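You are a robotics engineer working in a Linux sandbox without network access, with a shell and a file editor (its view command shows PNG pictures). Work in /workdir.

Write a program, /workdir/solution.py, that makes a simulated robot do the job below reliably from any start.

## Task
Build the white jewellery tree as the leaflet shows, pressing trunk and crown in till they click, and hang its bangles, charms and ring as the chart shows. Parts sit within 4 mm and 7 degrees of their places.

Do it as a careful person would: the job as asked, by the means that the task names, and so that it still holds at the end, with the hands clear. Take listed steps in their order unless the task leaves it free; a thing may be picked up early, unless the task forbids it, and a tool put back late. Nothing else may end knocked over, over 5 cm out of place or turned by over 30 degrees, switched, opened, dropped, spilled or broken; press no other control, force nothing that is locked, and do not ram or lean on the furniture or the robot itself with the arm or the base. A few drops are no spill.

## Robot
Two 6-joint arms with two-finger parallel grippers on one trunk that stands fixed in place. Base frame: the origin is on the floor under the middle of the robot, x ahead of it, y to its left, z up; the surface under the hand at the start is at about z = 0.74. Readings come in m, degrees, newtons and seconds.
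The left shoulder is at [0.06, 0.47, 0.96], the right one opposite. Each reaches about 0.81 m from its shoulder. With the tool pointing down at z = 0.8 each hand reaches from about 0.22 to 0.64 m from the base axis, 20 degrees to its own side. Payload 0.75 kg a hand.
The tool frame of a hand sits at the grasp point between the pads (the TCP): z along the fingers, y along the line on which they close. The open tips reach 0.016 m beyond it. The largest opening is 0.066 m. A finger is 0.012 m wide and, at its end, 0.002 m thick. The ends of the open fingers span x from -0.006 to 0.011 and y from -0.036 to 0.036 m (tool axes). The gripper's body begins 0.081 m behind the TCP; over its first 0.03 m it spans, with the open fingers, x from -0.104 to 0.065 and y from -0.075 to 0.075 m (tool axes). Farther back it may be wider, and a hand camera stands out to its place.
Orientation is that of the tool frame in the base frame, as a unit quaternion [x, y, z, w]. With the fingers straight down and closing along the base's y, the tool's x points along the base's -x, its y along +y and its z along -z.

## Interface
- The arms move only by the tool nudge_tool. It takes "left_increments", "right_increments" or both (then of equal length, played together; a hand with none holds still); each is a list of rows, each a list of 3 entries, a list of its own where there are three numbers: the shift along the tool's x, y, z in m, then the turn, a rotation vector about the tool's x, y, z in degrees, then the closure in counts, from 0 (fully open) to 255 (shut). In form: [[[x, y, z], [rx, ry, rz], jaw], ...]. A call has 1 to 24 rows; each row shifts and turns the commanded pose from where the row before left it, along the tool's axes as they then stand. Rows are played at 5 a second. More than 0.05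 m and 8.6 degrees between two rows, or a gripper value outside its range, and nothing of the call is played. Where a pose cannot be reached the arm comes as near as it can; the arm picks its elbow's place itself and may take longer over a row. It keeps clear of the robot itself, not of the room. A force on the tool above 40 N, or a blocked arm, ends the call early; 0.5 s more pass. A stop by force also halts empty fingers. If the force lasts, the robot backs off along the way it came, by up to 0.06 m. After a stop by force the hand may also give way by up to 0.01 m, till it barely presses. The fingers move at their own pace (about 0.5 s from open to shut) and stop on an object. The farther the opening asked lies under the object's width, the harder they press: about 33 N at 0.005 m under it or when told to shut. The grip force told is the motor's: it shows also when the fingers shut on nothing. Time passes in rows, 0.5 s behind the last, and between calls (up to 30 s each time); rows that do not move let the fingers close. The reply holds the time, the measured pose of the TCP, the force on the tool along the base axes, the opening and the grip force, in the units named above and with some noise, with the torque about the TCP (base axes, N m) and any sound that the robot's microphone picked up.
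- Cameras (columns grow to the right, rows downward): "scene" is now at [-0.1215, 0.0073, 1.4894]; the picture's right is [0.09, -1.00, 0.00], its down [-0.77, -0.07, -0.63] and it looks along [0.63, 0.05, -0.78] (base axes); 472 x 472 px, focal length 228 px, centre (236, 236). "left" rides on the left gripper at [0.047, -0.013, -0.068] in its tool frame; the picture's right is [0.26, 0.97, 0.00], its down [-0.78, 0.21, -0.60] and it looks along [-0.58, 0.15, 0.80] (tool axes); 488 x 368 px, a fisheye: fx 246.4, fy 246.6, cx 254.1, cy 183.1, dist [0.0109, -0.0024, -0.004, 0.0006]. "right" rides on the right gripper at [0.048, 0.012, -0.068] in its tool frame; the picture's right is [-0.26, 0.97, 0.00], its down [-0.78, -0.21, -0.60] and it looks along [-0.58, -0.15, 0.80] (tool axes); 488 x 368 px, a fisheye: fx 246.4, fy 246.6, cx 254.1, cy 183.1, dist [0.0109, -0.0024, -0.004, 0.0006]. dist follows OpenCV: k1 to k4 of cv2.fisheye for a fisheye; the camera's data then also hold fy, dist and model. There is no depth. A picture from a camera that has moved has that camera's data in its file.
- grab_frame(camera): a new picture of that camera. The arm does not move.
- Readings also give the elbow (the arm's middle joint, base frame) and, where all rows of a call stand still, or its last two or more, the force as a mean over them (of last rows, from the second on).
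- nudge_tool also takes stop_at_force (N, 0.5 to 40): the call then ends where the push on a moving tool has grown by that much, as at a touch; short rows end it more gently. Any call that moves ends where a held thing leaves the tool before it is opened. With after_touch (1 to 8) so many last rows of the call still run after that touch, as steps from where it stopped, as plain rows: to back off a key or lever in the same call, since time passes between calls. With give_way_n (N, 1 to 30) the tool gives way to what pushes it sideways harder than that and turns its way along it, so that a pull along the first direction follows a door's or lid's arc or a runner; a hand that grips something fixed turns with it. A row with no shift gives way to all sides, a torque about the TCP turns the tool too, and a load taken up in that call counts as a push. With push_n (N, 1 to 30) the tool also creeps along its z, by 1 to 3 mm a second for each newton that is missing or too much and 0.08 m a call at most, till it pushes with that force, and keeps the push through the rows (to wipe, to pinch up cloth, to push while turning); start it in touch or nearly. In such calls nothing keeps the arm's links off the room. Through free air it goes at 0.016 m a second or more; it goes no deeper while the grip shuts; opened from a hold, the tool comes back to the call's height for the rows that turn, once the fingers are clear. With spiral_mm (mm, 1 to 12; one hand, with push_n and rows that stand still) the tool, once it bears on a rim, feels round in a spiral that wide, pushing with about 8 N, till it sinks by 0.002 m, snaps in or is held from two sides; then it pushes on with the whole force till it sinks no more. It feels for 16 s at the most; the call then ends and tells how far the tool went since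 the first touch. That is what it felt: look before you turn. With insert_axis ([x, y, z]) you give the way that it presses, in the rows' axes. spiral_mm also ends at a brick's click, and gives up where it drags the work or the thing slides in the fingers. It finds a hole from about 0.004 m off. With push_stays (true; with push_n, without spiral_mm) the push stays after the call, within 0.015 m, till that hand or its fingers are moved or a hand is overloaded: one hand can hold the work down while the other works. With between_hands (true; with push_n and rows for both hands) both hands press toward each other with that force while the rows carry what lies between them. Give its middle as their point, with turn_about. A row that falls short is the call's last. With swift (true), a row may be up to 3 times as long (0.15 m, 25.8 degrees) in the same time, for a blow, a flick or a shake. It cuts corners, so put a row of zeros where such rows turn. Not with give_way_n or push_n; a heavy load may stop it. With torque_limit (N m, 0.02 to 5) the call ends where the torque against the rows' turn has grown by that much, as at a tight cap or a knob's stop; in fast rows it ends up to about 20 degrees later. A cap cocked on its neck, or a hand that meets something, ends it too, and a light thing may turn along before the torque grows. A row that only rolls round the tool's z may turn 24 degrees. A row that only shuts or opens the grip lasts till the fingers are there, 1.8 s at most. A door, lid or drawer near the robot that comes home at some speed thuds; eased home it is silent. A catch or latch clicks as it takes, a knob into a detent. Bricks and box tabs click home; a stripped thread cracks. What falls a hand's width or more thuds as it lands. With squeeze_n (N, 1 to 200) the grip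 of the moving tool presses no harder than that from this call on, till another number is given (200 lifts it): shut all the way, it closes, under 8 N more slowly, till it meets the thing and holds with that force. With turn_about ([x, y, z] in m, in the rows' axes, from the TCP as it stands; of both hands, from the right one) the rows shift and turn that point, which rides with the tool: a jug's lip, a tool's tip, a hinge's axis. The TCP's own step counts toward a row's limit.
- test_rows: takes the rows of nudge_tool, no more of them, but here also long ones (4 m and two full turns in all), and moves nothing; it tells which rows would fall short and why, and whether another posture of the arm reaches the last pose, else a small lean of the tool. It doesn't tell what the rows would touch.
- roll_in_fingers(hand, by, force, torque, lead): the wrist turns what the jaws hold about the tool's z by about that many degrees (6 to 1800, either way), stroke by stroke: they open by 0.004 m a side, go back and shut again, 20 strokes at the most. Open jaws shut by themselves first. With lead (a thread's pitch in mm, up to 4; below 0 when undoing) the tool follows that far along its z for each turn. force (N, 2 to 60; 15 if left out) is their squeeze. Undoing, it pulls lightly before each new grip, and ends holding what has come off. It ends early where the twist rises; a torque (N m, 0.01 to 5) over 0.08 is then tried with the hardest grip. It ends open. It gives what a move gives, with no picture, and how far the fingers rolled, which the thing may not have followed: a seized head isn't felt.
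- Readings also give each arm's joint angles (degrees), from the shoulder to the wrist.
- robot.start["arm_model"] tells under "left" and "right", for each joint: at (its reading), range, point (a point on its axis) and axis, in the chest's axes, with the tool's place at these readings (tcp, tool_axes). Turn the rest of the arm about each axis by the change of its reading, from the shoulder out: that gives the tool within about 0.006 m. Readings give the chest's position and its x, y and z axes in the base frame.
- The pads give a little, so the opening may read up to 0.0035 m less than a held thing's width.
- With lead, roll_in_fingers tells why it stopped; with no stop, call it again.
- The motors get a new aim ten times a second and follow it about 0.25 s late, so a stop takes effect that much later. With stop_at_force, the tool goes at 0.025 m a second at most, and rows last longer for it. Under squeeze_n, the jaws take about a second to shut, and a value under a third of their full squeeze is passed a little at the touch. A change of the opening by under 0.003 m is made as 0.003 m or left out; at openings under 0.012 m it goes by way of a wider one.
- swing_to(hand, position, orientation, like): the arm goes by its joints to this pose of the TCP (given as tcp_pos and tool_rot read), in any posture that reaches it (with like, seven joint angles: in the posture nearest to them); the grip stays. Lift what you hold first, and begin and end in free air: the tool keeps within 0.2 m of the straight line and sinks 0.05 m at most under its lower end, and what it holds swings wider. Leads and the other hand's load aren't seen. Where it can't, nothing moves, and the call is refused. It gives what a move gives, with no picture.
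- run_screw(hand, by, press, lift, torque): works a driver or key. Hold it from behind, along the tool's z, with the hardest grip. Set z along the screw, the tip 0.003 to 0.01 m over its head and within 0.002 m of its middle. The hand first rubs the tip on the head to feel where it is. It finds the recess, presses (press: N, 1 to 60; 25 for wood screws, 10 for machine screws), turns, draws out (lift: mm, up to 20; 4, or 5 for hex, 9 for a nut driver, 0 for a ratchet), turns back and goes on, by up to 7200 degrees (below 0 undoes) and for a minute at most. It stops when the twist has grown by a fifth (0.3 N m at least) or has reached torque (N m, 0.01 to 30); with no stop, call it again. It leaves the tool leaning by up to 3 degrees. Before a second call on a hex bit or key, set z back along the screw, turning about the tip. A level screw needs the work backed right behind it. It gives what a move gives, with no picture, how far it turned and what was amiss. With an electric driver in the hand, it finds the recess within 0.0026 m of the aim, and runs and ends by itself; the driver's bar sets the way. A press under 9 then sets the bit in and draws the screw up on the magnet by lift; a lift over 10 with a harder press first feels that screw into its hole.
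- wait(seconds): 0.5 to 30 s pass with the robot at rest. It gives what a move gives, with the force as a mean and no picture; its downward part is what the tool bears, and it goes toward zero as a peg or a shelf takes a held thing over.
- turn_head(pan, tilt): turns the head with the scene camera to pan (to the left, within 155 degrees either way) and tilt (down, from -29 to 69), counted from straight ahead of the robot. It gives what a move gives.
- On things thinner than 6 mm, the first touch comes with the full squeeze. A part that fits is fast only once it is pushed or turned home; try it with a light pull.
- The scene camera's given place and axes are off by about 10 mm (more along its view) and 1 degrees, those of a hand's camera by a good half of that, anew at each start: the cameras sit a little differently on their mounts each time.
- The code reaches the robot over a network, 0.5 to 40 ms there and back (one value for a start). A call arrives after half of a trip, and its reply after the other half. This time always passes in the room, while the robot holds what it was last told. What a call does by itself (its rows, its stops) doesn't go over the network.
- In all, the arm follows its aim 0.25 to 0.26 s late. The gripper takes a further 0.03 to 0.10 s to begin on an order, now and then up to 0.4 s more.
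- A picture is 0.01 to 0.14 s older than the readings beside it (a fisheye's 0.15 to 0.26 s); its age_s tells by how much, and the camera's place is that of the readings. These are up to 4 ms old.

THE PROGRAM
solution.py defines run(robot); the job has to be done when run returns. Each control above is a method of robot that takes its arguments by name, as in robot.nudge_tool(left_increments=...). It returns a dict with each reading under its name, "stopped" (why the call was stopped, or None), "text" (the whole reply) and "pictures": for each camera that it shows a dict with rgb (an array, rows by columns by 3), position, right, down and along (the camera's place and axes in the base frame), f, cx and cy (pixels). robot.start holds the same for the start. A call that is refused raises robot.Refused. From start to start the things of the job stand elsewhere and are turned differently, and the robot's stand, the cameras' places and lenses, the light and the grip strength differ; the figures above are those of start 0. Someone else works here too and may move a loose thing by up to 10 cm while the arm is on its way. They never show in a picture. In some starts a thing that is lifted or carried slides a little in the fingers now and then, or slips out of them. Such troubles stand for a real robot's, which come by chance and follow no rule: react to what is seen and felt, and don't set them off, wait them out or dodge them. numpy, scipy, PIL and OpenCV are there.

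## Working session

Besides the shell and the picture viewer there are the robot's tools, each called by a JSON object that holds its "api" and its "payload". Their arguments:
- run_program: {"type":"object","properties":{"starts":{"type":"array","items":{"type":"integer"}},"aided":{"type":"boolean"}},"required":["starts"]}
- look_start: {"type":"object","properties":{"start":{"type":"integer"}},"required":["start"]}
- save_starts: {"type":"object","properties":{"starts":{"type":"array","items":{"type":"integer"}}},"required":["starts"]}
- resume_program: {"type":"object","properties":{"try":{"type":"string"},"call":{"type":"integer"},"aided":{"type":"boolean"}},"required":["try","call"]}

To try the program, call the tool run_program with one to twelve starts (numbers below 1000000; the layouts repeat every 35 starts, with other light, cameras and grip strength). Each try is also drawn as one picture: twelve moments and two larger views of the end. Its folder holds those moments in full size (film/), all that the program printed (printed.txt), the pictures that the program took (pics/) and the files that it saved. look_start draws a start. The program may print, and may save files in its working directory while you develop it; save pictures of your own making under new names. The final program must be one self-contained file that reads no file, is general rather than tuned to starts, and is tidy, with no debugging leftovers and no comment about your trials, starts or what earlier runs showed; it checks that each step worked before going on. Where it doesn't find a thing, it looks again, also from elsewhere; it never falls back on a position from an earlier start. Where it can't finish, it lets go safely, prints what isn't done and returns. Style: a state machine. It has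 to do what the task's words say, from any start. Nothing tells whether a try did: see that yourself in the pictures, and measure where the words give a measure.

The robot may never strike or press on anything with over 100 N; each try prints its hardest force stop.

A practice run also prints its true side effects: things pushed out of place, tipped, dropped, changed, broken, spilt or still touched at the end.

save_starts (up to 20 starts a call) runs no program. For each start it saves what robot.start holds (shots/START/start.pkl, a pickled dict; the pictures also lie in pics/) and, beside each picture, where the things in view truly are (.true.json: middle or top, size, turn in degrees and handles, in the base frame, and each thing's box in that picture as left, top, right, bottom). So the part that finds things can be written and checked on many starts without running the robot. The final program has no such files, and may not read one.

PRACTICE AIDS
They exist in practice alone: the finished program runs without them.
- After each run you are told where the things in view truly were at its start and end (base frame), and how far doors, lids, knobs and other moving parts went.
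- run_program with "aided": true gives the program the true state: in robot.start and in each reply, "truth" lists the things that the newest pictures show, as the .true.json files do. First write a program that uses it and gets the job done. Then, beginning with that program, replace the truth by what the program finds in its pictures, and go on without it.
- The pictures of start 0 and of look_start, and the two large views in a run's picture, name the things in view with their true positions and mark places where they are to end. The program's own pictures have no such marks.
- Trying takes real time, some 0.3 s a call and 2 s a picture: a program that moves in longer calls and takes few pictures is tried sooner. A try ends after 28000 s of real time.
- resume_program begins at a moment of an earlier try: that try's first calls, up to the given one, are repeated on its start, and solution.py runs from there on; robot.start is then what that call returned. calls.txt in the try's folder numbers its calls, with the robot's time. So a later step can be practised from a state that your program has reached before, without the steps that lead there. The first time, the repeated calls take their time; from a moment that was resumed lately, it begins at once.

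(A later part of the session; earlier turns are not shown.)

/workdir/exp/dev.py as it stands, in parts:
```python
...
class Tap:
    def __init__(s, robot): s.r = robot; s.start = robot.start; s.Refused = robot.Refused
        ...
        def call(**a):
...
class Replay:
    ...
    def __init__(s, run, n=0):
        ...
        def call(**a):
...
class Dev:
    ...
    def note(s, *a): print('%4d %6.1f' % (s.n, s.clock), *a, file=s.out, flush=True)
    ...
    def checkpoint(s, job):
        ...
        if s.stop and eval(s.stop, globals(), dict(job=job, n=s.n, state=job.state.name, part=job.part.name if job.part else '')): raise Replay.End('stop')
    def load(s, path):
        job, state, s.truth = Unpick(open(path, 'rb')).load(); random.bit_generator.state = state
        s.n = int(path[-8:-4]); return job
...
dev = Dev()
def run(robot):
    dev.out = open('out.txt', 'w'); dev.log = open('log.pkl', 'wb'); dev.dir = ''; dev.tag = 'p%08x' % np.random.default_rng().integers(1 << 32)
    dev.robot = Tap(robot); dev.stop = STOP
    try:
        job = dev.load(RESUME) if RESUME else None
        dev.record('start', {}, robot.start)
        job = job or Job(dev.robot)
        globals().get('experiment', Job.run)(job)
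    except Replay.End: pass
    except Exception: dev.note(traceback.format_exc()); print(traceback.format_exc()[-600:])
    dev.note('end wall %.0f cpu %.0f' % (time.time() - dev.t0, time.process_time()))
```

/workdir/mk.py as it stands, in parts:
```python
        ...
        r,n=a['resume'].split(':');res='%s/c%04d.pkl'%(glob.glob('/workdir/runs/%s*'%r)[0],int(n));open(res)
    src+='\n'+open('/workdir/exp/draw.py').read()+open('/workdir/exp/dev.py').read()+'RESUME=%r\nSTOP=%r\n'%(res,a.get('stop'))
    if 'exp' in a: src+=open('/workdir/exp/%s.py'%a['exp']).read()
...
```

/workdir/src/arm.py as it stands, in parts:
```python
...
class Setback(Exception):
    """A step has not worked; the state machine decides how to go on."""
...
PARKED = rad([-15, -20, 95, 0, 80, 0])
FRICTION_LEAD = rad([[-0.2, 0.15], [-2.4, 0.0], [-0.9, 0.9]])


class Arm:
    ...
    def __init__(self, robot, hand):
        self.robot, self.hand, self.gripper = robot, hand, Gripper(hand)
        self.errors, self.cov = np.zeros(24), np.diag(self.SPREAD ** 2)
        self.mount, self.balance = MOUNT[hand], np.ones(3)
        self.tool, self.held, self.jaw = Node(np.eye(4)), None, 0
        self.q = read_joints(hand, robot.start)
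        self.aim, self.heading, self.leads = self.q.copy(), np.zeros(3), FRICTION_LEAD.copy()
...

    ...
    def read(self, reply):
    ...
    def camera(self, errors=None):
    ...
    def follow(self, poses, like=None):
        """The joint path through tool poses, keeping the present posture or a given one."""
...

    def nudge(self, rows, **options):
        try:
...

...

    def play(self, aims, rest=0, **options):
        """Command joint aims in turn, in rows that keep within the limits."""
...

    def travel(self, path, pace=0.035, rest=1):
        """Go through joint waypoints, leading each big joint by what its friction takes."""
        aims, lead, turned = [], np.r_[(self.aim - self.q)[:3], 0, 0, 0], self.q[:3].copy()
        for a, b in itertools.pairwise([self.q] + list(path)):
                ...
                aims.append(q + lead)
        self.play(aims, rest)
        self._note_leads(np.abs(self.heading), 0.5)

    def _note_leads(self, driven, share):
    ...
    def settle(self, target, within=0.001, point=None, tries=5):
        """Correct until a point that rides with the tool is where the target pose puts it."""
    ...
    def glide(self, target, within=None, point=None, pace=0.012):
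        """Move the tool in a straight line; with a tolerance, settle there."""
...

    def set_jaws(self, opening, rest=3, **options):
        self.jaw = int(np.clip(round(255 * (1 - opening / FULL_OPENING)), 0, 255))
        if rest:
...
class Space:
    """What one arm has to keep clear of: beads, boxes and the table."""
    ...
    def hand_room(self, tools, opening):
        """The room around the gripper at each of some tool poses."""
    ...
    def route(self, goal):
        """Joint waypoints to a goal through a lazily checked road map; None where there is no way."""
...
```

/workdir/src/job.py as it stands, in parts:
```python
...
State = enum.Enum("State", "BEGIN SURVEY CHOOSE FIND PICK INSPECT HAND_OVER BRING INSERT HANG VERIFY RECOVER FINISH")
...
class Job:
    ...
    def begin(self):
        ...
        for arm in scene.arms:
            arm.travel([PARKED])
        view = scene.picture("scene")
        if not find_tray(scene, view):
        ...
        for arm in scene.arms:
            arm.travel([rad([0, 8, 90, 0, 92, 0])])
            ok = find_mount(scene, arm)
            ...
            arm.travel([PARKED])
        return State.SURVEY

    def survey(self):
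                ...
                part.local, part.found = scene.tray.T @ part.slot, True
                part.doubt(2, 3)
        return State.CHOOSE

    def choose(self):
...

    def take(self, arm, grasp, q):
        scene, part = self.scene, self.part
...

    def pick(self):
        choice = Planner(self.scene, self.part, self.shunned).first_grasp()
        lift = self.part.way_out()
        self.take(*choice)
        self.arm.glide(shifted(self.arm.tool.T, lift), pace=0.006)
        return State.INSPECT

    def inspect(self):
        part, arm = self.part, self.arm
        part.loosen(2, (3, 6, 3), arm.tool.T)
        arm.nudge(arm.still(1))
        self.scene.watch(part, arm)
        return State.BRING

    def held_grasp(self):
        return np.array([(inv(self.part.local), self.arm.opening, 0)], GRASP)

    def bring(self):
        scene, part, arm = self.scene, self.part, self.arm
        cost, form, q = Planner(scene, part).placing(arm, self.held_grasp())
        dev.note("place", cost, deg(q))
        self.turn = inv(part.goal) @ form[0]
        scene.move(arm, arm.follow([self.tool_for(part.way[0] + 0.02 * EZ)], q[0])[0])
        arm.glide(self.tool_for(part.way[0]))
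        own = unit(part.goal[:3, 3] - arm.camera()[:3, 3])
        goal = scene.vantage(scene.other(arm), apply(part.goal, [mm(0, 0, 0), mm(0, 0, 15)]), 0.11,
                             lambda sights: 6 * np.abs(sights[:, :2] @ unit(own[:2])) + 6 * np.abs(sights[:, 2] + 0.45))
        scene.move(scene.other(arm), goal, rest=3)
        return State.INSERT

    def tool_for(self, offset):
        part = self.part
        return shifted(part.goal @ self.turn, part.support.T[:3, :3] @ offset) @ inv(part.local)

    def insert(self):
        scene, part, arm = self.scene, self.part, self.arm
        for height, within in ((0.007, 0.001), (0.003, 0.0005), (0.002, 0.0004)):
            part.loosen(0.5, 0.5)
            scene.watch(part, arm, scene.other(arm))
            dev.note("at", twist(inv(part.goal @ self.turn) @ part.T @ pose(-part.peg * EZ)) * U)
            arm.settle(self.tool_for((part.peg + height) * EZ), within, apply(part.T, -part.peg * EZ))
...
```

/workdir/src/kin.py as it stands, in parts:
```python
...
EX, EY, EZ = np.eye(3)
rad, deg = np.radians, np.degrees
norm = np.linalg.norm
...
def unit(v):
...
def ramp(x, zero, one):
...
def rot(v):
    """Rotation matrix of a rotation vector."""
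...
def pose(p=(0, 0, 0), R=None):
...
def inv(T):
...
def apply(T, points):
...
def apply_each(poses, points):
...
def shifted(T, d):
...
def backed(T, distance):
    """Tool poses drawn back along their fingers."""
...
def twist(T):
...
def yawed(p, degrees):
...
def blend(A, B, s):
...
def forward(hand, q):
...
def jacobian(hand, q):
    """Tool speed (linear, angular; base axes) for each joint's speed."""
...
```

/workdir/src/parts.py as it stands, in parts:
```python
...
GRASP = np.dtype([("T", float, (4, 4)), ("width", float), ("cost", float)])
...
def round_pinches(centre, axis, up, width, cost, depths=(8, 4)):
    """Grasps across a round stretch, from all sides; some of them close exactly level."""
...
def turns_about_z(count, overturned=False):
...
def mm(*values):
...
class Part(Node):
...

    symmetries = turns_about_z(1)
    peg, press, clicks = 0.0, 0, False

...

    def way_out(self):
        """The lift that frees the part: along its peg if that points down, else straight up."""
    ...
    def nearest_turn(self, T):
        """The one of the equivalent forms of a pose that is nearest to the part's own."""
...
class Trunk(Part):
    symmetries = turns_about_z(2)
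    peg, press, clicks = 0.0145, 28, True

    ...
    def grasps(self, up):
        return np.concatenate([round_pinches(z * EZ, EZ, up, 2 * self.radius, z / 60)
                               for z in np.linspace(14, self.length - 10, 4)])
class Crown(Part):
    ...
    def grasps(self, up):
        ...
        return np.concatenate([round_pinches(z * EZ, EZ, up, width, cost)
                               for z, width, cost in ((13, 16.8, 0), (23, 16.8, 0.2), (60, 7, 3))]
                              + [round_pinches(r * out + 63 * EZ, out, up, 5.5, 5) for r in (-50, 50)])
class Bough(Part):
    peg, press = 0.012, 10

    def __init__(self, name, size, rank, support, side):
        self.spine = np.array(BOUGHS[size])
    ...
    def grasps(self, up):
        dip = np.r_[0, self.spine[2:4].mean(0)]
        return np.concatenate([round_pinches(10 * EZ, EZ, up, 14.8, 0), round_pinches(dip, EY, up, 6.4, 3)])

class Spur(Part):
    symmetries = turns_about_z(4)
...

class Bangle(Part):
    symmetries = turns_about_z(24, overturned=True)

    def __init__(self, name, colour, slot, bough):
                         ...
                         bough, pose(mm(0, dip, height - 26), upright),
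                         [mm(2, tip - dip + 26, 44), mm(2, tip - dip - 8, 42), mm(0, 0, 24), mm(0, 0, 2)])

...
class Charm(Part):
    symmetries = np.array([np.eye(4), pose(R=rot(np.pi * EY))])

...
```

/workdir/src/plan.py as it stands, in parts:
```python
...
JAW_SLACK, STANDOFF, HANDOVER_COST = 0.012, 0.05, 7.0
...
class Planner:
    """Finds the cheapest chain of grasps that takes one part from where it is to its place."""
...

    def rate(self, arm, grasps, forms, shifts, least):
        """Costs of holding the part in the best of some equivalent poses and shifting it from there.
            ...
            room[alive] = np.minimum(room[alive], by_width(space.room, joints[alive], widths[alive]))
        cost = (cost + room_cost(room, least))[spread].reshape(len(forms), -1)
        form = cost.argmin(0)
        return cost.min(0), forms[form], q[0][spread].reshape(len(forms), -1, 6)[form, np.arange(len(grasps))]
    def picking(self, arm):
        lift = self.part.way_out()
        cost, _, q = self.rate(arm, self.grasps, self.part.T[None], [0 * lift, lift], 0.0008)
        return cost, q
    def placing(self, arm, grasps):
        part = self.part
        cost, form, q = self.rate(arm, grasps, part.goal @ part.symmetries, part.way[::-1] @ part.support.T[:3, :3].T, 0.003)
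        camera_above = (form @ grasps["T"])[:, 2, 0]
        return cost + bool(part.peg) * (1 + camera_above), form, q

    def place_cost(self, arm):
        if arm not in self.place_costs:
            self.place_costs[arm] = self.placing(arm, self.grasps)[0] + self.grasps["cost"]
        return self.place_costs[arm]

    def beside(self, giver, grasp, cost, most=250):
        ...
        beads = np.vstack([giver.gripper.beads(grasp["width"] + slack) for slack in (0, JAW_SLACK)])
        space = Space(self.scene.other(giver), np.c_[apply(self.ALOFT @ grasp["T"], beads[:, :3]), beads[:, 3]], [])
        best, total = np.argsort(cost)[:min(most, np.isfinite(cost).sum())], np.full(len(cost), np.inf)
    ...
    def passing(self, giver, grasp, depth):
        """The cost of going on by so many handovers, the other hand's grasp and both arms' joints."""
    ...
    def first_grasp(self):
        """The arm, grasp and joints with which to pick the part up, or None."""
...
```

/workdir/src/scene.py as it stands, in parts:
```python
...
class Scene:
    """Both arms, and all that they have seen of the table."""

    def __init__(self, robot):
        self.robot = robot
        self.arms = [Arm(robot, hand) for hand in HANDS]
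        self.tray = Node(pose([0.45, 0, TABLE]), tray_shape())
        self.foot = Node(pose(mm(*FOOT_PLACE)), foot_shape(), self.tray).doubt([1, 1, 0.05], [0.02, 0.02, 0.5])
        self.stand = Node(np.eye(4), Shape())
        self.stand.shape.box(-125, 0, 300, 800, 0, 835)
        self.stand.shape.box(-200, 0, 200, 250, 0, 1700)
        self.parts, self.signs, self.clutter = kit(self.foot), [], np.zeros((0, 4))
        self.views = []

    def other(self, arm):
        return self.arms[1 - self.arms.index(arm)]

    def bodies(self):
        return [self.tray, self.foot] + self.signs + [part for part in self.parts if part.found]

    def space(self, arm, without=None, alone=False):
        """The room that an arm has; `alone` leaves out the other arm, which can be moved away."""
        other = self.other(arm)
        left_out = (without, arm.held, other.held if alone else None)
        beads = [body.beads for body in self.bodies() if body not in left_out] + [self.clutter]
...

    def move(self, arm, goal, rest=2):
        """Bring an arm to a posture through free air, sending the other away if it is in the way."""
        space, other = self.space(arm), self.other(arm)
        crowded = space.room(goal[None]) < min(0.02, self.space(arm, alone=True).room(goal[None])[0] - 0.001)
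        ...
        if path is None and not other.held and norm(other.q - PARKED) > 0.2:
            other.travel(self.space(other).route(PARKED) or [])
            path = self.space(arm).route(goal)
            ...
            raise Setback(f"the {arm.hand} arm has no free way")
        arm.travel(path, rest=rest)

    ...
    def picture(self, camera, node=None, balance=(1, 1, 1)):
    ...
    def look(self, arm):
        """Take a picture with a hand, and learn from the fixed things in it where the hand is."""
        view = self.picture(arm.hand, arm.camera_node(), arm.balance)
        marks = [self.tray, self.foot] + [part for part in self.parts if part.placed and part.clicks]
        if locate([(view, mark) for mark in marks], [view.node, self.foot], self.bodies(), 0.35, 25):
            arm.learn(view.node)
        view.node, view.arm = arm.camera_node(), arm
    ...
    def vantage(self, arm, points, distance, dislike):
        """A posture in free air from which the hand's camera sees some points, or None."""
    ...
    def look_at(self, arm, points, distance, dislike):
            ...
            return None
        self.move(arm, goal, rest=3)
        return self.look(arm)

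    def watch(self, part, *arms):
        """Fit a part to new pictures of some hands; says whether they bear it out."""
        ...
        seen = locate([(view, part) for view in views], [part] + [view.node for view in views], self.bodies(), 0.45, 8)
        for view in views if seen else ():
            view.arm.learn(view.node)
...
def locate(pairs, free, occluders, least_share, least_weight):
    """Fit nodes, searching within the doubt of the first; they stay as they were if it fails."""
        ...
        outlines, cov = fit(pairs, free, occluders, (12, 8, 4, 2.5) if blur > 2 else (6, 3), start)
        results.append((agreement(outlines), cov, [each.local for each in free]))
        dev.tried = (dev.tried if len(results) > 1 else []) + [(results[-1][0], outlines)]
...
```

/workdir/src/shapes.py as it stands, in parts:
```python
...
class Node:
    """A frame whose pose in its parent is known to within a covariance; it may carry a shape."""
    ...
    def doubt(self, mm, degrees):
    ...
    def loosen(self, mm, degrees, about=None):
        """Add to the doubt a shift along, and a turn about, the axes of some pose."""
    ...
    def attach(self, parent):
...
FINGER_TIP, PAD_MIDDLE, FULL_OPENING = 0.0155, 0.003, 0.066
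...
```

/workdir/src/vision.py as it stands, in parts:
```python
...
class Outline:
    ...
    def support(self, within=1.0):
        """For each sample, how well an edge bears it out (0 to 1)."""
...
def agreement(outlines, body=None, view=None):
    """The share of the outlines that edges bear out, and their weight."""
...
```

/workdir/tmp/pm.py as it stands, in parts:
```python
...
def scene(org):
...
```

```bash
cd /workdir; cat > tmp/ed.py <<'E'
def sub(f,*pairs):
    p='/workdir/src/%s.py'%f;s=open(p).read()
    for a,b in zip(pairs[::2],pairs[1::2]):
        if isinstance(a,tuple):
            i=s.index(a[0]);j=s.index(a[1],i+1) if a[1] else len(s);s=s[:i]+b+s[j:]
        else:
            assert s.count(a)==1,(f,a,s.count(a));s=s.replace(a,b)
    open(p,'w').write(s)
E
cat > tmp/e.py <<'E'
exec(open('tmp/ed.py').read())
sub('arm',
'''FRICTION_LEAD = rad([[-0.2, 0.15], [-2.4, 0.0], [-0.9, 0.9]])
''','''FRICTION_LEAD = rad([[-0.2, 0.15], [-2.8, -0.4], [-0.9, 0.6]])
STIFFNESS = np.array([250, 190, 420, 60, 60, 20])
''',
'self.tool, self.held, self.jaw = Node(np.eye(4)), None, 0','self.tool, self.other, self.held, self.jaw = Node(np.eye(4)), None, None, 0',
('    def nudge(self','    def play(self'),'''    def call(self, control, **arguments):
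        try:
            reply = control(**arguments)
        except self.robot.Refused as refusal:
            raise Setback(f"a move of the {self.hand} arm was refused: {refusal}") from None
        self.read(reply)
        self.other.read(reply)
        return reply

    def nudge(self, rows, **options):
        return self.call(self.robot.nudge_tool, **{self.hand + "_increments": rows}, **options)

    def still(self, count):
        return [[[0, 0, 0], [0, 0, 0], self.jaw]] * count

    def ease(self):
        """Command the pose at which the arm stays where it is without pressing."""
        self.aim, self.heading = self.q + np.r_[self.leads.mean(1), 0, 0, 0], np.zeros(3)
        T = forward(self.hand, self.aim)
        self.call(self.robot.swing_to, hand=self.hand, position=T[:3, 3].tolist(),
                  orientation=Rotation.from_matrix(T[:3, :3]).as_quat().tolist(),
                  like=list(self.reply[self.hand + "_joint angles"]))

''',
('    def travel(self','        aims, lead'),'''    def travel(self, path, pace=0.035, stay=False):
        """Go through joint waypoints, leading each big joint by what its friction takes.

        An arm that is to stay gives up that lead at the end, for it would creep on.
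        """
''',
'''        self.play(aims, rest)
        self._note_leads(np.abs(self.heading), 0.5)
''','''        if stay:
            self.play(aims + [aims[-1], q + np.r_[self.leads.mean(1), 0, 0, 0]], rest=2)
            dev.note("stay", self.hand, deg(q), deg(self.q - q), self.heading, deg(lead[:3]))
            self.heading[:] = 0
        else:
            self.play(aims, rest=1)
            dev.note("travel", self.hand, deg(q), deg(self.q - q), self.heading, deg(lead[:3]))
            self._note_leads(np.abs(self.heading), 0.5)
''',
'''    def set_jaws(self''','''    def push(self, target, force):
        """Aim at a tool pose, with each joint wound up by its share of a force."""
        q = self.follow([target])[0]
        lead = jacobian(self.hand, q)[:3].T @ force / STIFFNESS
        self.heading = np.sign(q - self.q)[:3]
        share = ramp((q - self.q)[:3], -rad(0.3), rad(0.3))
        share[1] = self.heading[1] = 1
        lead[:3] += self.leads[:, 0] + share * (self.leads[:, 1] - self.leads[:, 0])
        self.play([q + lead], rest=1)

    def set_jaws(self''')
sub('scene',
'''        self.tray = Node(pose([0.45''','''        self.arms[0].other, self.arms[1].other = self.arms[::-1]
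        self.tray = Node(pose([0.45''',
('    def other(self','    def bodies'),'',
'other = self.other(arm)\n        left_out','other = arm.other\n        left_out',
'goal, rest=2):','goal):','self.space(arm), self.other(arm)','self.space(arm), arm.other',
'route(PARKED) or [])','route(PARKED) or [other.q], stay=True)','arm.travel(path, rest=rest)','arm.travel(path, stay=True)',
'self.move(arm, goal, rest=3)','self.move(arm, goal)',
('        marks = [self.tray, self.foot] + [part','            arm.learn'),'''        stem = [self.foot] + [part for part in self.parts if part.placed and part.clicks]
        for part in stem[1:]:
            part.loosen(0.05, 0.1, part.T)
        if locate([(view, mark) for mark in [self.tray] + stem], [view.node] + stem, self.bodies(), 0.35, 25):
''',
('    def watch(self','        for view in views if seen'),'''    def watch(self, part, *arms, beside=()):
        """Fit a part, and others beside it, to new pictures; says whether they bear it out."""
        views, parent = [self.look(arm) for arm in arms], part.parent
        for view in views:
            if view.arm.held is part:
                part.attach(view.node)
        bodies = [part, *beside]
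        seen = locate(list(itertools.product(views, bodies)), bodies + [view.node for view in views],
                      self.bodies(), 0.45, 8)
''',
'results.append((agreement(outlines), cov,','results.append((agreement(outlines, node if node.shape else None), cov,')
s=open('src/plan.py').read().replace('self.scene.other(giver)','giver.other');open('src/plan.py','w').write(s)
sub('plan',
'def rate(self, arm, grasps, forms, shifts, least):','def rate(self, arm, grasps, forms, dislikes, shifts, least):',
'[spread].reshape(len(forms), -1)\n','[spread].reshape(len(forms), -1) + np.c_[dislikes]\n',
'self.part.T[None], [0 * lift','self.part.T[None], [0], [0 * lift',
('        part = self.part\n        cost, form','    def place_cost'),'''        part = self.part
        turns, dislikes = part.endings()
        cost, form, q = self.rate(arm, grasps, part.goal @ turns, dislikes, part.way[::-1] @ part.support.T[:3, :3].T, 0.003)
        pinch = apply_each(grasps["T"], mm(3, 0, 9)[None])[:, 0]
        lever = norm(pinch[:, :2], axis=1) / 0.015 + pinch[:, 2] / 0.1
        camera_above = (form @ grasps["T"])[:, 2, 0]
        return cost + bool(part.peg) * (lever + 0.5 + 0.5 * camera_above), form, q

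''')
sub('parts',
'''    def way_out(self):''','''    def endings(self):
        """The turns against its seat in which the part may be left, and the dislike of each."""
        turns = np.array([pose(R=rot(rad(skew) * EY)) @ self.symmetries for skew in self.skews])
        return turns.reshape(-1, 4, 4), np.repeat(np.square(self.skews) / 200, len(self.symmetries))

    def way_out(self):''',
'''    symmetries = turns_about_z(1)
''','''    symmetries, skews = turns_about_z(1), (0,)
''',
'2 * self.radius, z / 60)','2 * self.radius, 0)',
'((13, 16.8, 0), (23, 16.8, 0.2), (60, 7, 3))','((13, 16.8, 0), (23, 16.8, 0), (60, 7, 3))',
('        dip = np.r_[0, self.spine','class Spur'),'''        spine = np.c_[np.zeros(len(self.spine)), self.spine]
        return np.concatenate([round_pinches(10 * EZ, EZ, up, 14.8, 0)]
                              + [round_pinches(spine[k] + share * (spine[k + 1] - spine[k]), unit(spine[k + 1] - spine[k]),
                                               up, width, cost, (5,))
                                 for k, share, width, cost in ((0, 0.5, 7.2, 1), (2, 0.25, 6.2, 1), (2, 0.75, 6, 1),
                                                               (4, 0.5, 4.9, 2))])


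''',
'''class Bangle(Part):
    symmetries = turns_about_z(24, overturned=True)
''','''class Bangle(Part):
    symmetries, skews = turns_about_z(24, overturned=True), (0, -15, 15, -30, 30)
''',
'[mm(2, tip - dip + 26, 44), mm(2, tip - dip - 8, 42), mm(0, 0, 24), mm(0, 0, 2)]','[mm(2, tip - dip + 26, 42), mm(2, tip - dip - 8, 40), mm(0, 0, 20), mm(0, 0, 3)]',
'    symmetries = np.array([np.eye(4), pose(R=rot(np.pi * EY))])','    symmetries, skews = np.array([np.eye(4), pose(R=rot(np.pi * EY))]), (0, -15, 15, -30, 30)')
E
python3 tmp/e.py; python3 tmp/feas.py '[(.555,.05),(.405,-.1)]'
```

```text
== (0.555, 0.05)
long trunk          1374 left cost 1.8 at [ 0.24 -0.36 35.92] az -57 pitch 30 camz -0.9 -> az -57 pitch 30 camz -0.9 [210, 10] 0.3s
medium trunk        892 left cost 1.8 at [ 0.43 -0.22 65.37] az -27 pitch 15 camz -1.0 -> az -27 pitch 15 camz -1.0 [148, 84] 0.3s
short trunk         828 left cost 1.3 at [ 0.14 -0.41 50.25] az -72 pitch 30 camz -0.9 -> az -72 pitch 30 camz -0.9 [208, 94] 0.3s
crown               2050 left cost 4.1 at [ 0.32 -0.29 22.75] az -42 pitch 30 camz -0.9 -> az -42 pitch 30 camz -0.9 [676, 296] 0.6s
long right bough    1198 left cost 16.6 at [ 0.   24.28 29.47] az 90 pitch 49 camz 0.7 -> pass [0, 52] 0.6s
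long left bough     1198 left cost 4.5 at [-0.46 27.31 29.81] az -72 pitch 54 camz -0.5 -> az -46 pitch 58 camz -0.5 [145, 0] 0.3s
medium right bough  1438 left cost 14.4 at [-0.62 68.51 31.02] az -51 pitch 67 camz -0.3 -> pass [99, 113] 1.2s
medium left bough   1438 left cost 5.1 at [-1.87 21.09 29.41] az -25 pitch 34 camz -0.0 -> az -49 pitch 36 camz -0.1 [68, 0] 0.2s
short right bough   1499 left cost 18.6 at [-0.56 15.33 29.57] az 10 pitch 77 camz -0.1 -> pass [0, 43] 0.6s
short left bough    1499 left cost 5.3 at [-1.08 39.35 29.88] az -51 pitch 47 camz -0.5 -> az -26 pitch 50 camz -0.4 [271, 9] 0.3s
spur                1416 left cost 7.7 at [ 0.14 -0.41 35.75] az -72 pitch 30 camz -0.9 -> az 18 pitch 30 camz -0.9 [92, 72] 0.2s
green ring          2832 right cost 7.1 at [-1.11 -2.21  6.47] az 63 pitch 45 camz 0.7 -> az 33 pitch 45 camz 0.7 [1152, 864] 0.6s
teal bangle         504 right cost 8.7 at [-16.25  28.15   0.  ] az -0 pitch 60 camz -0.5 -> pass [504, 0] 0.3s
purple bangle       504 right cost 1.7 at [-27.81  16.65   0.  ] az -0 pitch 50 camz 0.6 -> az 24 pitch 20 camz 0.9 [0, 240] 0.1s
yellow bangle       504 right cost 9.9 at [-27.81  16.65   0.  ] az -0 pitch 50 camz -0.6 -> pass [468, 0] 0.2s
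red bangle          504 right cost 2.0 at [-16.25  28.15   0.  ] az -0 pitch 60 camz -0.5 -> az -11 pitch 15 camz 1.0 [312, 504] 0.3s
orange bangle       504 right cost 7.9 at [-0.51 32.41  0.  ] az -0 pitch 70 camz -0.3 -> az 52 pitch -5 camz -1.0 [504, 144] 0.3s
blue bangle         504 right cost 1.7 at [-0.96 32.15  0.  ] az -0 pitch 50 camz -0.6 -> az 22 pitch 40 camz 0.8 [0, 504] 0.2s
square charm        274 right cost 12.2 at [-15.5    8.95   0.  ] az -0 pitch 30 camz 0.9 -> pass [14, 0] 0.7s
heart charm         274 right cost 10.3 at [-15.5    8.95   0.  ] az -0 pitch 30 camz 0.9 -> pass [106, 44] 0.2s
== (0.405, -0.1)
long trunk          1374 left cost 2.1 at [ 0.15 -0.46 80.37] az -72 pitch 15 camz -1.0 -> az -72 pitch 15 camz -1.0 [176, 398] 0.4s
medium trunk        892 right cost 1.7 at [-0.39  0.19 65.25] az 153 pitch 30 camz -0.9 -> az -27 pitch 30 camz -0.9 [144, 474] 0.3s
short trunk         828 left cost 1.6 at [ 0.03 -0.43 50.25] az -87 pitch 30 camz -0.9 -> az -87 pitch 30 camz -0.9 [200, 634] 0.3s
crown               2050 right cost 3.6 at [ 0.11  0.22 22.57] az 63 pitch 60 camz -0.5 -> az 63 pitch 60 camz -0.5 [582, 1070] 0.6s
long right bough    1198 left cost 15.8 at [ 0.03 -1.75 13.03] az 91 pitch 64 camz 0.4 -> pass [0, 111] 0.8s
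long left bough     1198 left cost 4.9 at [-0.46 27.31 29.81] az -72 pitch 54 camz -0.5 -> az -46 pitch 58 camz -0.5 [128, 101] 0.4s
medium right bough  1438 left cost 13.6 at [-0.62 67.21 31.  ] az 40 pitch 71 camz -0.2 -> pass [44, 209] 1.1s
medium left bough   1438 left cost 5.1 at [-2.09 20.48 29.31] az -7 pitch 33 camz -0.2 -> az -31 pitch 33 camz -0.2 [84, 17] 0.3s
short right bough   1499 left cost 15.7 at [ 0.   15.28 29.63] az 91 pitch 87 camz -0.1 -> pass [0, 172] 0.7s
short left bough    1499 left cost 4.7 at [ 0.   39.87 29.79] az -90 pitch 42 camz -0.7 -> az -68 pitch 46 camz -0.7 [254, 185] 0.3s
spur                1416 left cost 6.4 at [-0.09 -0.42 35.75] az -102 pitch 30 camz -0.9 -> az -12 pitch 30 camz -0.9 [40, 128] 0.3s
green ring          2832 right cost 5.2 at [-0.04  0.75  5.3 ] az -87 pitch 60 camz 0.5 -> az 18 pitch 60 camz 0.5 [1056, 1152] 1.0s
teal bangle         504 right cost 0.7 at [-8.41 31.39  0.  ] az -0 pitch 75 camz -0.3 -> az 24 pitch 15 camz -1.0 [504, 276] 0.5s
purple bangle       504 right cost 2.0 at [-22.55  23.28   0.  ] az -0 pitch 65 camz 0.4 -> az 39 pitch 10 camz -1.0 [0, 276] 0.3s
yellow bangle       504 right cost 9.4 at [-27.81  16.65   0.  ] az -0 pitch 50 camz 0.6 -> pass [504, 0] 0.4s
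red bangle          504 right cost 0.6 at [-8.41 31.39  0.  ] az -0 pitch 75 camz -0.3 -> az -26 pitch 15 camz -1.0 [312, 504] 0.5s
orange bangle       504 right cost 0.5 at [ 0.  32.5  0. ] az -135 pitch 90 camz 0.0 -> az 22 pitch 0 camz 1.0 [504, 312] 0.5s
blue bangle         504 right cost 1.9 at [-15.76  28.32   0.  ] az -0 pitch 80 camz -0.2 -> az 37 pitch 50 camz -0.6 [0, 504] 0.3s
square charm        274 right cost 11.8 at [15.92  6.59  0.  ] az -180 pitch 55 camz 0.6 -> pass [18, 4] 0.4s
heart charm         274 right cost 4.1 at [17.08  2.25  0.  ] az -180 pitch 40 camz 0.8 -> az -32 pitch 40 camz 0.8 [48, 108] 0.2s
```

```bash
cd /workdir; cat > tmp/e.py <<'E'
exec(open('tmp/ed.py').read())
sub('parts','np.square(self.skews) / 200','np.square(self.skews) * self.skew_cost',
'    symmetries, skews = turns_about_z(1), (0,)\n    peg, press, clicks = 0.0, 0, False','    symmetries, skews, skew_cost = turns_about_z(1), (0,), 0\n    peg, clicks, slack = 0.0, False, 0.001',
'symmetries, skews = turns_about_z(24, overturned=True), (0, -15, 15, -30, 30)','symmetries, skews, skew_cost = turns_about_z(24, overturned=True), (0, -15, 15, -30, 30), 0.015\n    slack = 0.004',
'symmetries, skews = np.array([np.eye(4), pose(R=rot(np.pi * EY))]), (0, -15, 15, -30, 30)','symmetries = np.array([np.eye(4), pose(R=rot(np.pi * EY))])\n    skews, skew_cost, slack = (0, -15, 15, -30, 30, -45, 45), 0.005, 0.002',
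'    peg, press = 0.012, 10\n\n    def __init__(self, name, size','    peg = 0.012\n\n    def __init__(self, name, size',
'    peg, press = 0.012, 10','    peg = 0.012')
s=open('src/parts.py').read().replace('peg, press, clicks = 0.0145, 28, True','peg, clicks = 0.0145, True');open('src/parts.py','w').write(s)
sub('arm','        self.other.read(reply)\n','        self.other.read(reply)\n        self.sounds += str(reply.get("heard") or "")\n',
'self.held, self.jaw = Node(np.eye(4)), None, None, 0','self.held, self.jaw, self.sounds = Node(np.eye(4)), None, None, 0, ""')
sub('job',
('    def __init__(self, robot)','        view = scene.picture("scene")'),'''    def __init__(self, robot):
        self.scene = Scene(robot)
        self.state, self.part, self.turn, self.shunned = State.BEGIN, None, None, []

    def run(self):
        while self.state is not State.FINISH:
            dev.checkpoint(self)
            self.state = getattr(self, self.state.name.lower())()

    @property
    def holder(self):
        return next((arm for arm in self.scene.arms if arm.held), None)

    def begin(self):
        scene = self.scene
        for arm in scene.arms:
            arm.ease()
            arm.travel([PARKED], stay=True)
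''',
'arm.travel([rad([0, 8, 90, 0, 92, 0])])','arm.travel([rad([0, 8, 90, 0, 92, 0])], stay=True)',
'            arm.travel([PARKED])\n        return State.SURVEY','        return State.SURVEY',
'''                part.doubt(2, 3)
''','''                part.doubt(2, 3)
        dev.cheat(scene)
''',
('    def take(self','def run(robot)'),'''    def pick(self):
        choice = Planner(self.scene, self.part, self.shunned).first_grasp()
        if choice is None:
            raise Setback(f"no hand can take the {self.part.name}")
        lift = self.part.way_out()
        self.take(*choice)
        self.holder.glide(shifted(self.holder.tool.T, lift), pace=0.006)
        self.holder.rest()
        return State.INSPECT

    def inspect(self):
        part, arm = self.part, self.holder
        part.loosen(2, (3, 6, 3), arm.tool.T)
        if not self.scene.watch(part, arm):
            raise Setback(f"the {part.name} is not seen in the hand")
        cost = Planner(self.scene, part).placing(arm, self.held_grasp())[0][0]
        dev.note("place cost", cost)
        return State.BRING if cost < 20 else State.HAND_OVER

    def hand_over(self):
        scene, giver = self.scene, self.holder
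        planner = Planner(scene, self.part, self.shunned)
        for depth in (1, 2):
            cost, grasp, joints = planner.passing(giver, self.held_grasp()[0], depth)
            if joints:
                break
        else:
            raise Setback(f"the {self.part.name} cannot be passed on")
        dev.note("pass", cost, deg(joints))
        scene.move(giver, joints[0])
        self.check_hold(giver)
        self.take(giver.other, grasp, joints[1])
        self.let_go(giver)
        return State.INSPECT

    def bring(self):
        scene, part, arm = self.scene, self.part, self.holder
        _, form, q = Planner(scene, part).placing(arm, self.held_grasp())
        self.turn = inv(part.goal) @ form[0]
        first = self.tool_for(part.way[0])
        scene.move(arm, arm.follow([blend(self.tool_for(part.way[-1]), first, s) for s in (0.3, 0.6, 1)], q[0])[-1])
        own = unit((part.goal[:3, 3] - arm.camera()[:3, 3])[:2])
        points = [shifted(part.goal, part.support.T[:3, :3] @ offset)[:3, 3] + 0.004 * EZ for offset in part.way]
        goal = scene.vantage(arm.other, np.array(points), 0.11 if part.peg else 0.15,
                             lambda sights: 5 * np.abs(sights[:, :2] @ own) + 6 * np.abs(sights[:, 2] + 0.45))
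        if goal is not None:
            arm.other.set_jaws(FULL_OPENING, rest=0)
            scene.move(arm.other, goal)
        return State.INSERT if part.peg else State.HANG

    def insert(self):
        part, arm = self.part, self.holder
        for height, within in ((0.006, 0.0015), (0.003, 0.0009)):
            self.check_hold(arm, arm.other, beside=[part.support])
            dev.note("at", self.offset() * 1e3)
            arm.settle(self.tool_for((part.peg + height) * EZ), within, apply(part.T, -part.peg * EZ))
        force, balks, arm.sounds = 0.5, 0, ""
        while not self.is_home(force):
            height = self.offset()[2]
            if height > part.peg - 0.004:
                balks += 1
                force = min(force + 0.7, 4)
                if balks > 3:
                    self.check_hold(arm, arm.other, beside=[part.support])
            else:
                force += 4 if part.clicks else 1.5
            if balks > 7 or force > 32 or height < -0.005:
                raise Setback(f"the {part.name} does not go home")
            arm.push(self.tool_for(max(height - 0.003, 0) * EZ), -force * part.support.T[:3, 2])
            dev.note("pushed", force, self.offset() * 1e3, arm.reply[arm.hand + "_contact_force"], arm.opening)
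        return self.leave()

    def hang(self):
        part, arm = self.part, self.holder
        for k, offset in enumerate(part.way):
            self.check_hold(arm, arm.other, beside=[part.support])
            dev.note("at", self.offset() * 1e3)
            if k or norm(self.offset() - offset) > part.slack:
                arm.glide(self.tool_for(offset), min(part.slack, 0.002) if k == len(part.way) - 1 else part.slack,
                          part.T[:3, 3], pace=0.007)
        return self.leave()

    def verify(self):
        scene, part = self.scene, self.part
        part.doubt(1.5, 3) if part.peg else part.doubt(5, 8)
        seen = scene.watch(part, *scene.arms)
        dev.note("VERIFY", part.name, seen, self.offset() * 1e3, twist(inv(part.nearest_turn(part.goal)) @ part.T) * U)
        part.placed = True
        return State.CHOOSE

    # Steps that the states share

    def held_grasp(self):
        return np.array([(inv(self.part.local), self.holder.opening + 0.002, 0)], GRASP)

    def tool_for(self, offset):
        """The tool pose that holds the part at an offset from its place."""
        part = self.part
        return shifted(part.goal @ self.turn, part.support.T[:3, :3] @ offset) @ inv(part.local)

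    def offset(self):
        """How far the part, or the tip of its peg, is from its place, in the support's axes."""
        part = self.part
        return (apply(part.T, -part.peg * EZ) - apply(part.goal, -part.peg * EZ)) @ part.support.T[:3, :3]

    def is_home(self, force):
        if self.part.clicks:
            return any(sound in self.holder.sounds for sound in ("snap", "click"))
        return self.offset()[2] < 0.0012

    def check_hold(self, *arms, beside=()):
        self.part.loosen(0.7, (1, 2.5, 1), self.holder.tool.T)
        for support in beside:
            support.loosen(0.1, 0.3 * (support is not self.scene.foot), support.T)
        if not self.scene.watch(self.part, *arms, beside=beside):
            raise Setback(f"the {self.part.name} has shifted in the hand")

    def widest(self, arm, tool, width):
        """The widest opening for which there is room at a grasp."""
        tools, part = np.array([backed(tool, back) for back in (0, 0.015, 0.03)]), self.part
        openings = np.minimum(width + JAW_SLACK + mm(0, 6, 14), FULL_OPENING)
        room = np.array([[space.hand_room(tools, opening).min() for opening in openings]
                         for space in (self.scene.space(arm, part), Space(arm, part.beads, []))])
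        return openings[(room >= np.minimum(room[:, :1], 0.008) - 0.0005).all(0)].max()

    def take(self, arm, grasp, q):
        scene, part = self.scene, self.part
        arm.set_jaws(self.widest(arm, part.T @ grasp["T"], grasp["width"]), rest=0)
        scene.move(arm, arm.follow([backed(part.T @ grasp["T"], back) for back in (0.025, STANDOFF)], q)[-1])
        for back, within in ((0.02, 0.003), (0, 0.0015)):
            part.loosen(1, 1)
            if not scene.watch(part, arm):
                raise Setback(f"the {part.name} is not where it was")
            arm.glide(backed(part.T @ grasp["T"], back), within, pace=0.008)
        arm.set_jaws(0, rest=0)
        arm.rest(4)
        dev.note("grip", arm.hand, arm.opening, grasp["width"], arm.reply[arm.hand + "_grip_force"], apply(grasp["T"], mm(3, 0, 9)) * 1e3)
        part.attach(arm.tool)
        arm.held, arm.other.held = part, None

    def let_go(self, arm):
        arm.set_jaws(self.widest(arm, arm.tool.T, arm.opening + 0.002), rest=2)
        arm.glide(backed(arm.tool.T, STANDOFF), pace=0.008)
        arm.rest()

    def leave(self):
        part, arm = self.part, self.holder
        arm.rest(1)
        part.attach(part.support)
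        arm.held = None
        self.let_go(arm)
        part.local = part.seat @ self.turn
        return State.VERIFY


''')
sub('arm','''    def play(self''','''    def rest(self, rows=1):
        """Take the lead off the joints, so that the arm neither presses nor creeps."""
        self.heading = np.zeros(3)
        self.play([np.r_[self.q[:3] + self.leads.mean(1), self.q[3:]]], rows)

    def play(self''')
E
python3 tmp/e.py; python3 - <<'E'
s=open('exp/dev.py').read()
s=s.replace("    def load(s, path):","""    def cheat(s, scene):
        y = [t for t in s.truth.values() if t['name'].startswith('yellow')][0]['centre']; d = scene.tray.T[:3, 3] - [y[0] - .028, y[1] + .215, .74]
        for part in scene.parts:
            t = s.truth.get({'spur': 'ring spur', 'green ring': 'green resin ring'}.get(part.name))
            if t: part.local = yawed(t['centre'] + d - (0.0185 * EZ if part.peg else 0), t['yaw']); part.found = True; part.doubt(2, 3)
    def load(s, path):""")
open('exp/dev.py','w').write(s)
E
./mk.py
```

```text
2076 lines
```

{"api": "run_program", "payload": {"starts": [13,6], "aided": true}}

```text
start 13: the program ran to its end; ended at 170 s after 113 calls; force stops 0; side effects: none; picture: runs/013_start13/film.png
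truly, at the start (base frame, m): long bough middle [0.391, 0.231, 0.789], turned 90.0 degrees; purple resin bangle middle [0.625, -0.265, 0.783], turned 0.0 degrees; long bough middle [0.438, 0.231, 0.789], turned 90.0 degrees; teal resin bangle middle [0.625, -0.317, 0.783], turned 0.0 degrees; medium bough middle [0.485, 0.222, 0.789], turned 90.0 degrees; red resin bangle middle [0.625, -0.369, 0.783], turned 0.0 degrees; medium bough middle [0.532, 0.222, 0.789], turned 90.0 degrees; yellow resin bangle middle [0.533, -0.265, 0.783], turned 0.0 degrees; short bough middle [0.578, 0.213, 0.79], turned 90.0 degrees; blue resin bangle middle [0.533, -0.317, 0.783], turned 0.0 degrees; short bough middle [0.625, 0.213, 0.79], turned 90.0 degrees; orange resin bangle middle [0.533, -0.369, 0.783], turned 0.0 degrees; heart hoop charm middle [0.443, -0.35, 0.781], turned 0.0 degrees; square hoop charm middle [0.443, -0.395, 0.781], turned 0.0 degrees; green resin ring middle [0.632, -0.149, 0.756], turned -97.0 degrees; long trunk piece middle [0.39, 0.08, 0.804], turned -90.0 degrees
truly, at the end (base frame, m): long bough middle [0.391, 0.231, 0.789], turned 90.0 degrees; purple resin bangle middle [0.625, -0.265, 0.784], turned 0.0 degrees; long bough middle [0.438, 0.231, 0.789], turned 90.0 degrees; teal resin bangle middle [0.625, -0.317, 0.784], turned 0.0 degrees; medium bough middle [0.485, 0.222, 0.789], turned 90.0 degrees; red resin bangle middle [0.625, -0.369, 0.784], turned 0.0 degrees; medium bough middle [0.532, 0.222, 0.789], turned 90.0 degrees; yellow resin bangle middle [0.533, -0.265, 0.784], turned 0.0 degrees; short bough middle [0.578, 0.213, 0.79], turned 90.0 degrees; blue resin bangle middle [0.533, -0.317, 0.784], turned 0.0 degrees;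 short bough middle [0.625, 0.213, 0.79], turned 90.0 degrees; orange resin bangle middle [0.533, -0.369, 0.784], turned 0.0 degrees; heart hoop charm middle [0.443, -0.35, 0.781], turned 0.0 degrees; ring spur middle [0.683, 0.151, 0.77], turned 174.0 degrees; green resin ring middle [0.632, -0.149, 0.756], turned -97.0 degrees; long trunk piece middle [0.56, -0.05, 0.81], turned -89.0 degrees
Traceback (most recent call last):
  File "solution.py", line 2071, in run
    globals().get('experiment', Job.run)(job)
    ~~~~~~~~~~~~~~~~~~~~~~~~~~~~~~~~~~~~^^^^^
  File "solution.py", line 1745, in run
    self.state = getattr(self, self.state.name.lower())()
                 ~~~~~~~~~~~~~~~~~~~~~~~~~~~~~~~~~~~~~~^^
  File "solution.py", line 1796, in pick
    self.take(*choice)
    ~~~~~~~~~^^^^^^^^^
  File "solution.py", line 1923, in take
    raise Setback(f"the {part.name} is not where it was")
<run_path>.Setback: the short trunk is not where it was

start 6: the program ran to its end; ended at 82 s after 48 calls; force stops 0; side effects: none; picture: runs/013_start6/film.png
truly, at the start (base frame, m): long bough middle [0.341, 0.331, 0.789], turned 90.0 degrees; purple resin bangle middle [0.575, -0.165, 0.783], turned 0.0 degrees; long bough middle [0.388, 0.331, 0.789], turned 90.0 degrees; teal resin bangle middle [0.575, -0.217, 0.783], turned 0.0 degrees; medium bough middle [0.435, 0.322, 0.789], turned 90.0 degrees; red resin bangle middle [0.575, -0.269, 0.783], turned 0.0 degrees; medium bough middle [0.482, 0.322, 0.789], turned 90.0 degrees; yellow resin bangle middle [0.483, -0.165, 0.783], turned 0.0 degrees; short bough middle [0.528, 0.313, 0.79], turned 90.0 degrees; blue resin bangle middle [0.483, -0.217, 0.783], turned 0.0 degrees; short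 bough middle [0.575, 0.313, 0.79], turned 90.0 degrees; orange resin bangle middle [0.483, -0.269, 0.783], turned 0.0 degrees; heart hoop charm middle [0.393, -0.25, 0.781], turned 0.0 degrees; square hoop charm middle [0.393, -0.295, 0.781], turned 0.0 degrees; ring spur middle [0.405, 0.214, 0.781], turned 129.0 degrees; green resin ring middle [0.371, -0.367, 0.745], turned -152.0 degrees
truly, at the end (base frame, m): long bough middle [0.341, 0.331, 0.789], turned 90.0 degrees; purple resin bangle middle [0.575, -0.165, 0.783], turned 0.0 degrees; long bough middle [0.388, 0.331, 0.789], turned 90.0 degrees; teal resin bangle middle [0.575, -0.217, 0.783], turned 0.0 degrees; medium bough middle [0.435, 0.322, 0.789], turned 90.0 degrees; red resin bangle middle [0.575, -0.269, 0.783], turned 0.0 degrees; medium bough middle [0.482, 0.322, 0.789], turned 90.0 degrees; yellow resin bangle middle [0.483, -0.165, 0.783], turned 0.0 degrees; short bough middle [0.528, 0.313, 0.79], turned 90.0 degrees; blue resin bangle middle [0.483, -0.217, 0.783], turned 0.0 degrees; short bough middle [0.575, 0.313, 0.79], turned 90.0 degrees; orange resin bangle middle [0.483, -0.269, 0.783], turned 0.0 degrees; heart hoop charm middle [0.393, -0.25, 0.781], turned 0.0 degrees; square hoop charm middle [0.393, -0.295, 0.781], turned 0.0 degrees; ring spur middle [0.405, 0.214, 0.781], turned 129.0 degrees; green resin ring middle [0.371, -0.367, 0.745], turned -152.0 degrees
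DOFF)], q)[-1])
    ~~~~~~~~~~^^^^^^^^^^^^^^^^^^^^^^^^^^^^^^^^^^^^^^^^^^^^^^^^^^^^^^^^^^^^^^^^^^^^^^^^^^^^^^^^^^^^^^^^^^^
  File "solution.py", line 1427, in move
    arm.travel(path, stay=True)
    ~~~~~~~~~~^^^^^^^^^^^^^^^^^
  File "solution.py", line 1221, in travel
    self.play(aims + [aims[-1], q + np.r_[self.leads.mean(1), 0, 0, 0]], rest=2)
    ~~~~~~~~~^^^^^^^^^^^^^^^^^^^^^^^^^^^^^^^^^^^^^^^^^^^^^^^^^^^^^^^^^^^^^^^^^^^
  File "solution.py", line 1201, in play
    raise Setback(f"the {self.hand} arm has not followed its path")
<run_path>.Setback: the left arm has not followed its path
```

```bash
cd /workdir; cat > tmp/l.sh <<'E'
#!/bin/bash
# l.sh RUN [from to] : compact log
f=$(ls -d /workdir/runs/$1*|head -1)/out.txt
if [ -z "$2" ]; then grep -vE "locate .* True|settle|stay|travel|arm_model|stops so far|CHOOSE|===== VERIFY|===== INSPECT|===== BRING" $f | cut -c1-170
else awk -v a=$2 -v b=$3 '($1+0>=a && $1+0<=b) || $1+0==0' $f | grep -vE "arm_model|stay|travel|BEGIN|REPLY \{'stops" | cut -c1-170; fi
E
chmod +x tmp/l.sh; tmp/l.sh 013_start13; tmp/l.sh 013_start6 | tail -40
```

```text
   0    0.0 ===== BEGIN  wall 0 cpu 0
   5    9.4 tray [502.54 -76.35 740.  ]
  12   17.2 mount True [-6.3   2.74  3.29  0.03 -0.32 -0.17]
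  19   25.0 mount True [ 1.47  5.46 -6.64  0.49 -0.03 -0.45]
  19   25.0 ===== SURVEY  wall 19 cpu 3
  32   50.9 left [1.01 1.01 0.98] [  0.5  -26.21   1.12   0.01  -0.15  -0.01] [ 0.02  0.66 -0.49 -0.2   1.47 -0.56] [-0.05  0.03  0.16  0.07  0.04  0.01] [ 0.03 -0.05 -0.
  45   78.2 right [0.96 1.01 1.03] [ -4.19 -25.75   0.44   0.06   0.17   0.1 ] [ 0.3  -0.07  0.04 -1.27 -0.71  2.65] [-0.08  0.02 -0.12 -0.02  0.04  0.03] [-0.02  0.19 -0
  46   82.2 ===== PICK long trunk wall 60 cpu 4
  53   94.0 grip right 0.0203 0.022 33.1 [ 1.01  0.34 79.44]
  56   97.0 place cost 1.12554221990034
  58  106.5 ===== INSERT long trunk wall 88 cpu 5
  60  106.5 at [ 0.05 -2.34 23.65]
  64  108.5 at [ 0.7  -0.04 20.78]
  70  114.1 pushed 1.2 [-1.31 -0.85 11.15] [-9.4, -8.2, 1.3] 0.0203
  71  115.0 pushed 1.9 [-1.74 -2.32  3.13] [-1.1, -1.8, 3.0] 0.0203
  72  116.0 REPLY {'heard': 'snap'}
  72  116.0 pushed 5.9 [-0.33 -0.71 -0.31] [6.1, 5.2, 8.9] 0.0203
  78  121.5 VERIFY long trunk True [ 0.18 -0.26 -0.32] [ 0.14 -0.26 -0.32  0.   -0.15  0.75]
  78  121.5 ===== PICK medium trunk wall 119 cpu 6
  84  132.1 grip left 0.0188 0.02052 33.4 [ 1.16 -0.58 64.75]
  87  135.1 place cost 1.0107313831298124
  90  148.5 ===== INSERT medium trunk wall 149 cpu 7
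  92  148.5 at [-1.41  0.86 23.87]
  96  150.5 at [ 0.32 -0.02 19.57]
 102  156.2 pushed 1.2 [-1.14  0.46  8.49] [0.5, 0.3, 3.1] 0.0188
 103  157.1 pushed 5.2 [-0.74  0.8  -0.24] [0.7, -1.6, 9.9] 0.0188
 104  158.0 pushed 9.2 [ 0.42  0.03 -0.81] [-1.9, 0.6, 16.1] 0.0188
 105  158.9 REPLY {'heard': 'snap'}
 105  158.9 pushed 13.2 [-0.39  0.7  -1.84] [-6.0, 10.0, 16.6] 0.0188
 111  164.6 VERIFY medium trunk True [ 0.45 -0.17 -0.47] [ 0.38 -0.1  -0.47 -0.27 -0.29 -0.38]
 111  164.6 ===== PICK short trunk wall 182 cpu 8
 113  169.5 locate short trunk blur 6.5 share 0.43 w 68 False [ 0.09 -0.91  0.5  -1.45 -0.8  -0.41] [0.34 0.65 0.18 0.95 0.49 0.19]
 113  169.5 Traceback (most recent call last):
  File "solution.py", line 2071, in run
    globals().get('experiment', Job.run)(job)
    ~~~~~~~~~~~~~~~~~~~~~~~~~~~~~~~~~~~~^^^^^
  File "solution.py", line 1745, in run
    self.state = getattr(self, self.state.name.lower())()
                 ~~~~~~~~~~~~~~~~~~~~~~~~~~~~~~~~~~~~~~^^
  File "solution.py", line 1796, in pick
    self.take(*choice)
    ~~~~~~~~~^^^^^^^^^
  File "solution.py", line 1923, in take
    raise Setback(f"the {part.name} is not where it was")
<run_path>.Setback: the short trunk is not where it was

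 113  169.5 end wall 186 cpu 8
   0    0.0 ===== BEGIN  wall 0 cpu 0
   5    8.9 tray [454.63  59.49 740.  ]
  12   16.8 mount True [ 0.1   2.11 -2.18  0.1   0.17  0.15]
  19   24.7 mount True [ 0.42 -5.95 14.87 -0.23 -0.01  0.66]
  19   24.7 ===== SURVEY  wall 19 cpu 3
  31   44.0 left [0.96 1.01 1.04] [-3.7   7.14  0.56  0.05 -0.04 -0.23] [ 0.65  0.66 -0.72 -2.89 -0.08  2.58] [-0.17  0.04  0.14 -0.01  0.01 -0.02] [-0.01  0.22  0.02  0.
  44   72.0 right [0.98 1.   1.02] [ 0.11  7.16  0.66  0.13  0.02 -0.14] [-0.39  0.21 -0.26  1.97  0.24  2.61] [ 0.11 -0.11  0.01 -0.04  0.07  0.03] [ 0.16  0.05 -0.03 -0
  45   76.0 ===== PICK long trunk wall 55 cpu 4
  48   82.0 Traceback (most recent call last):
  File "solution.py", line 2071, in run
    globals().get('experiment', Job.run)(job)
    ~~~~~~~~~~~~~~~~~~~~~~~~~~~~~~~~~~~~^^^^^
  File "solution.py", line 1745, in run
    self.state = getattr(self, self.state.name.lower())()
                 ~~~~~~~~~~~~~~~~~~~~~~~~~~~~~~~~~~~~~~^^
  File "solution.py", line 1796, in pick
    self.take(*choice)
    ~~~~~~~~~^^^^^^^^^
  File "solution.py", line 1919, in take
    scene.move(arm, arm.follow([backed(part.T @ grasp["T"], back) for back in (0.025, STANDOFF)], q)[-1])
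    ~~~~~~~~~~^^^^^^^^^^^^^^^^^^^^^^^^^^^^^^^^^^^^^^^^^^^^^^^^^^^^^^^^^^^^^^^^^^^^^^^^^^^^^^^^^^^^^^^^^^^
  File "solution.py", line 1427, in move
    ~~~~~~~~~~^^^^^^^^^^^^^^^^^
    self.play(aims + [aims[-1], q + np.r_[self.leads.mean(1), 0, 0, 0]], rest=2)
    ~~~~~~~~~^^^^^^^^^^^^^^^^^^^^^^^^^^^^^^^^^^^^^^^^^^^^^^^^^^^^^^^^^^^^^^^^^^^
  File "solution.py", line 1201, in play
    raise Setback(f"the {self.hand} arm has not followed its path")
<run_path>.Setback: the left arm has not followed its path

  48   82.0 end wall 59 cpu 4
```

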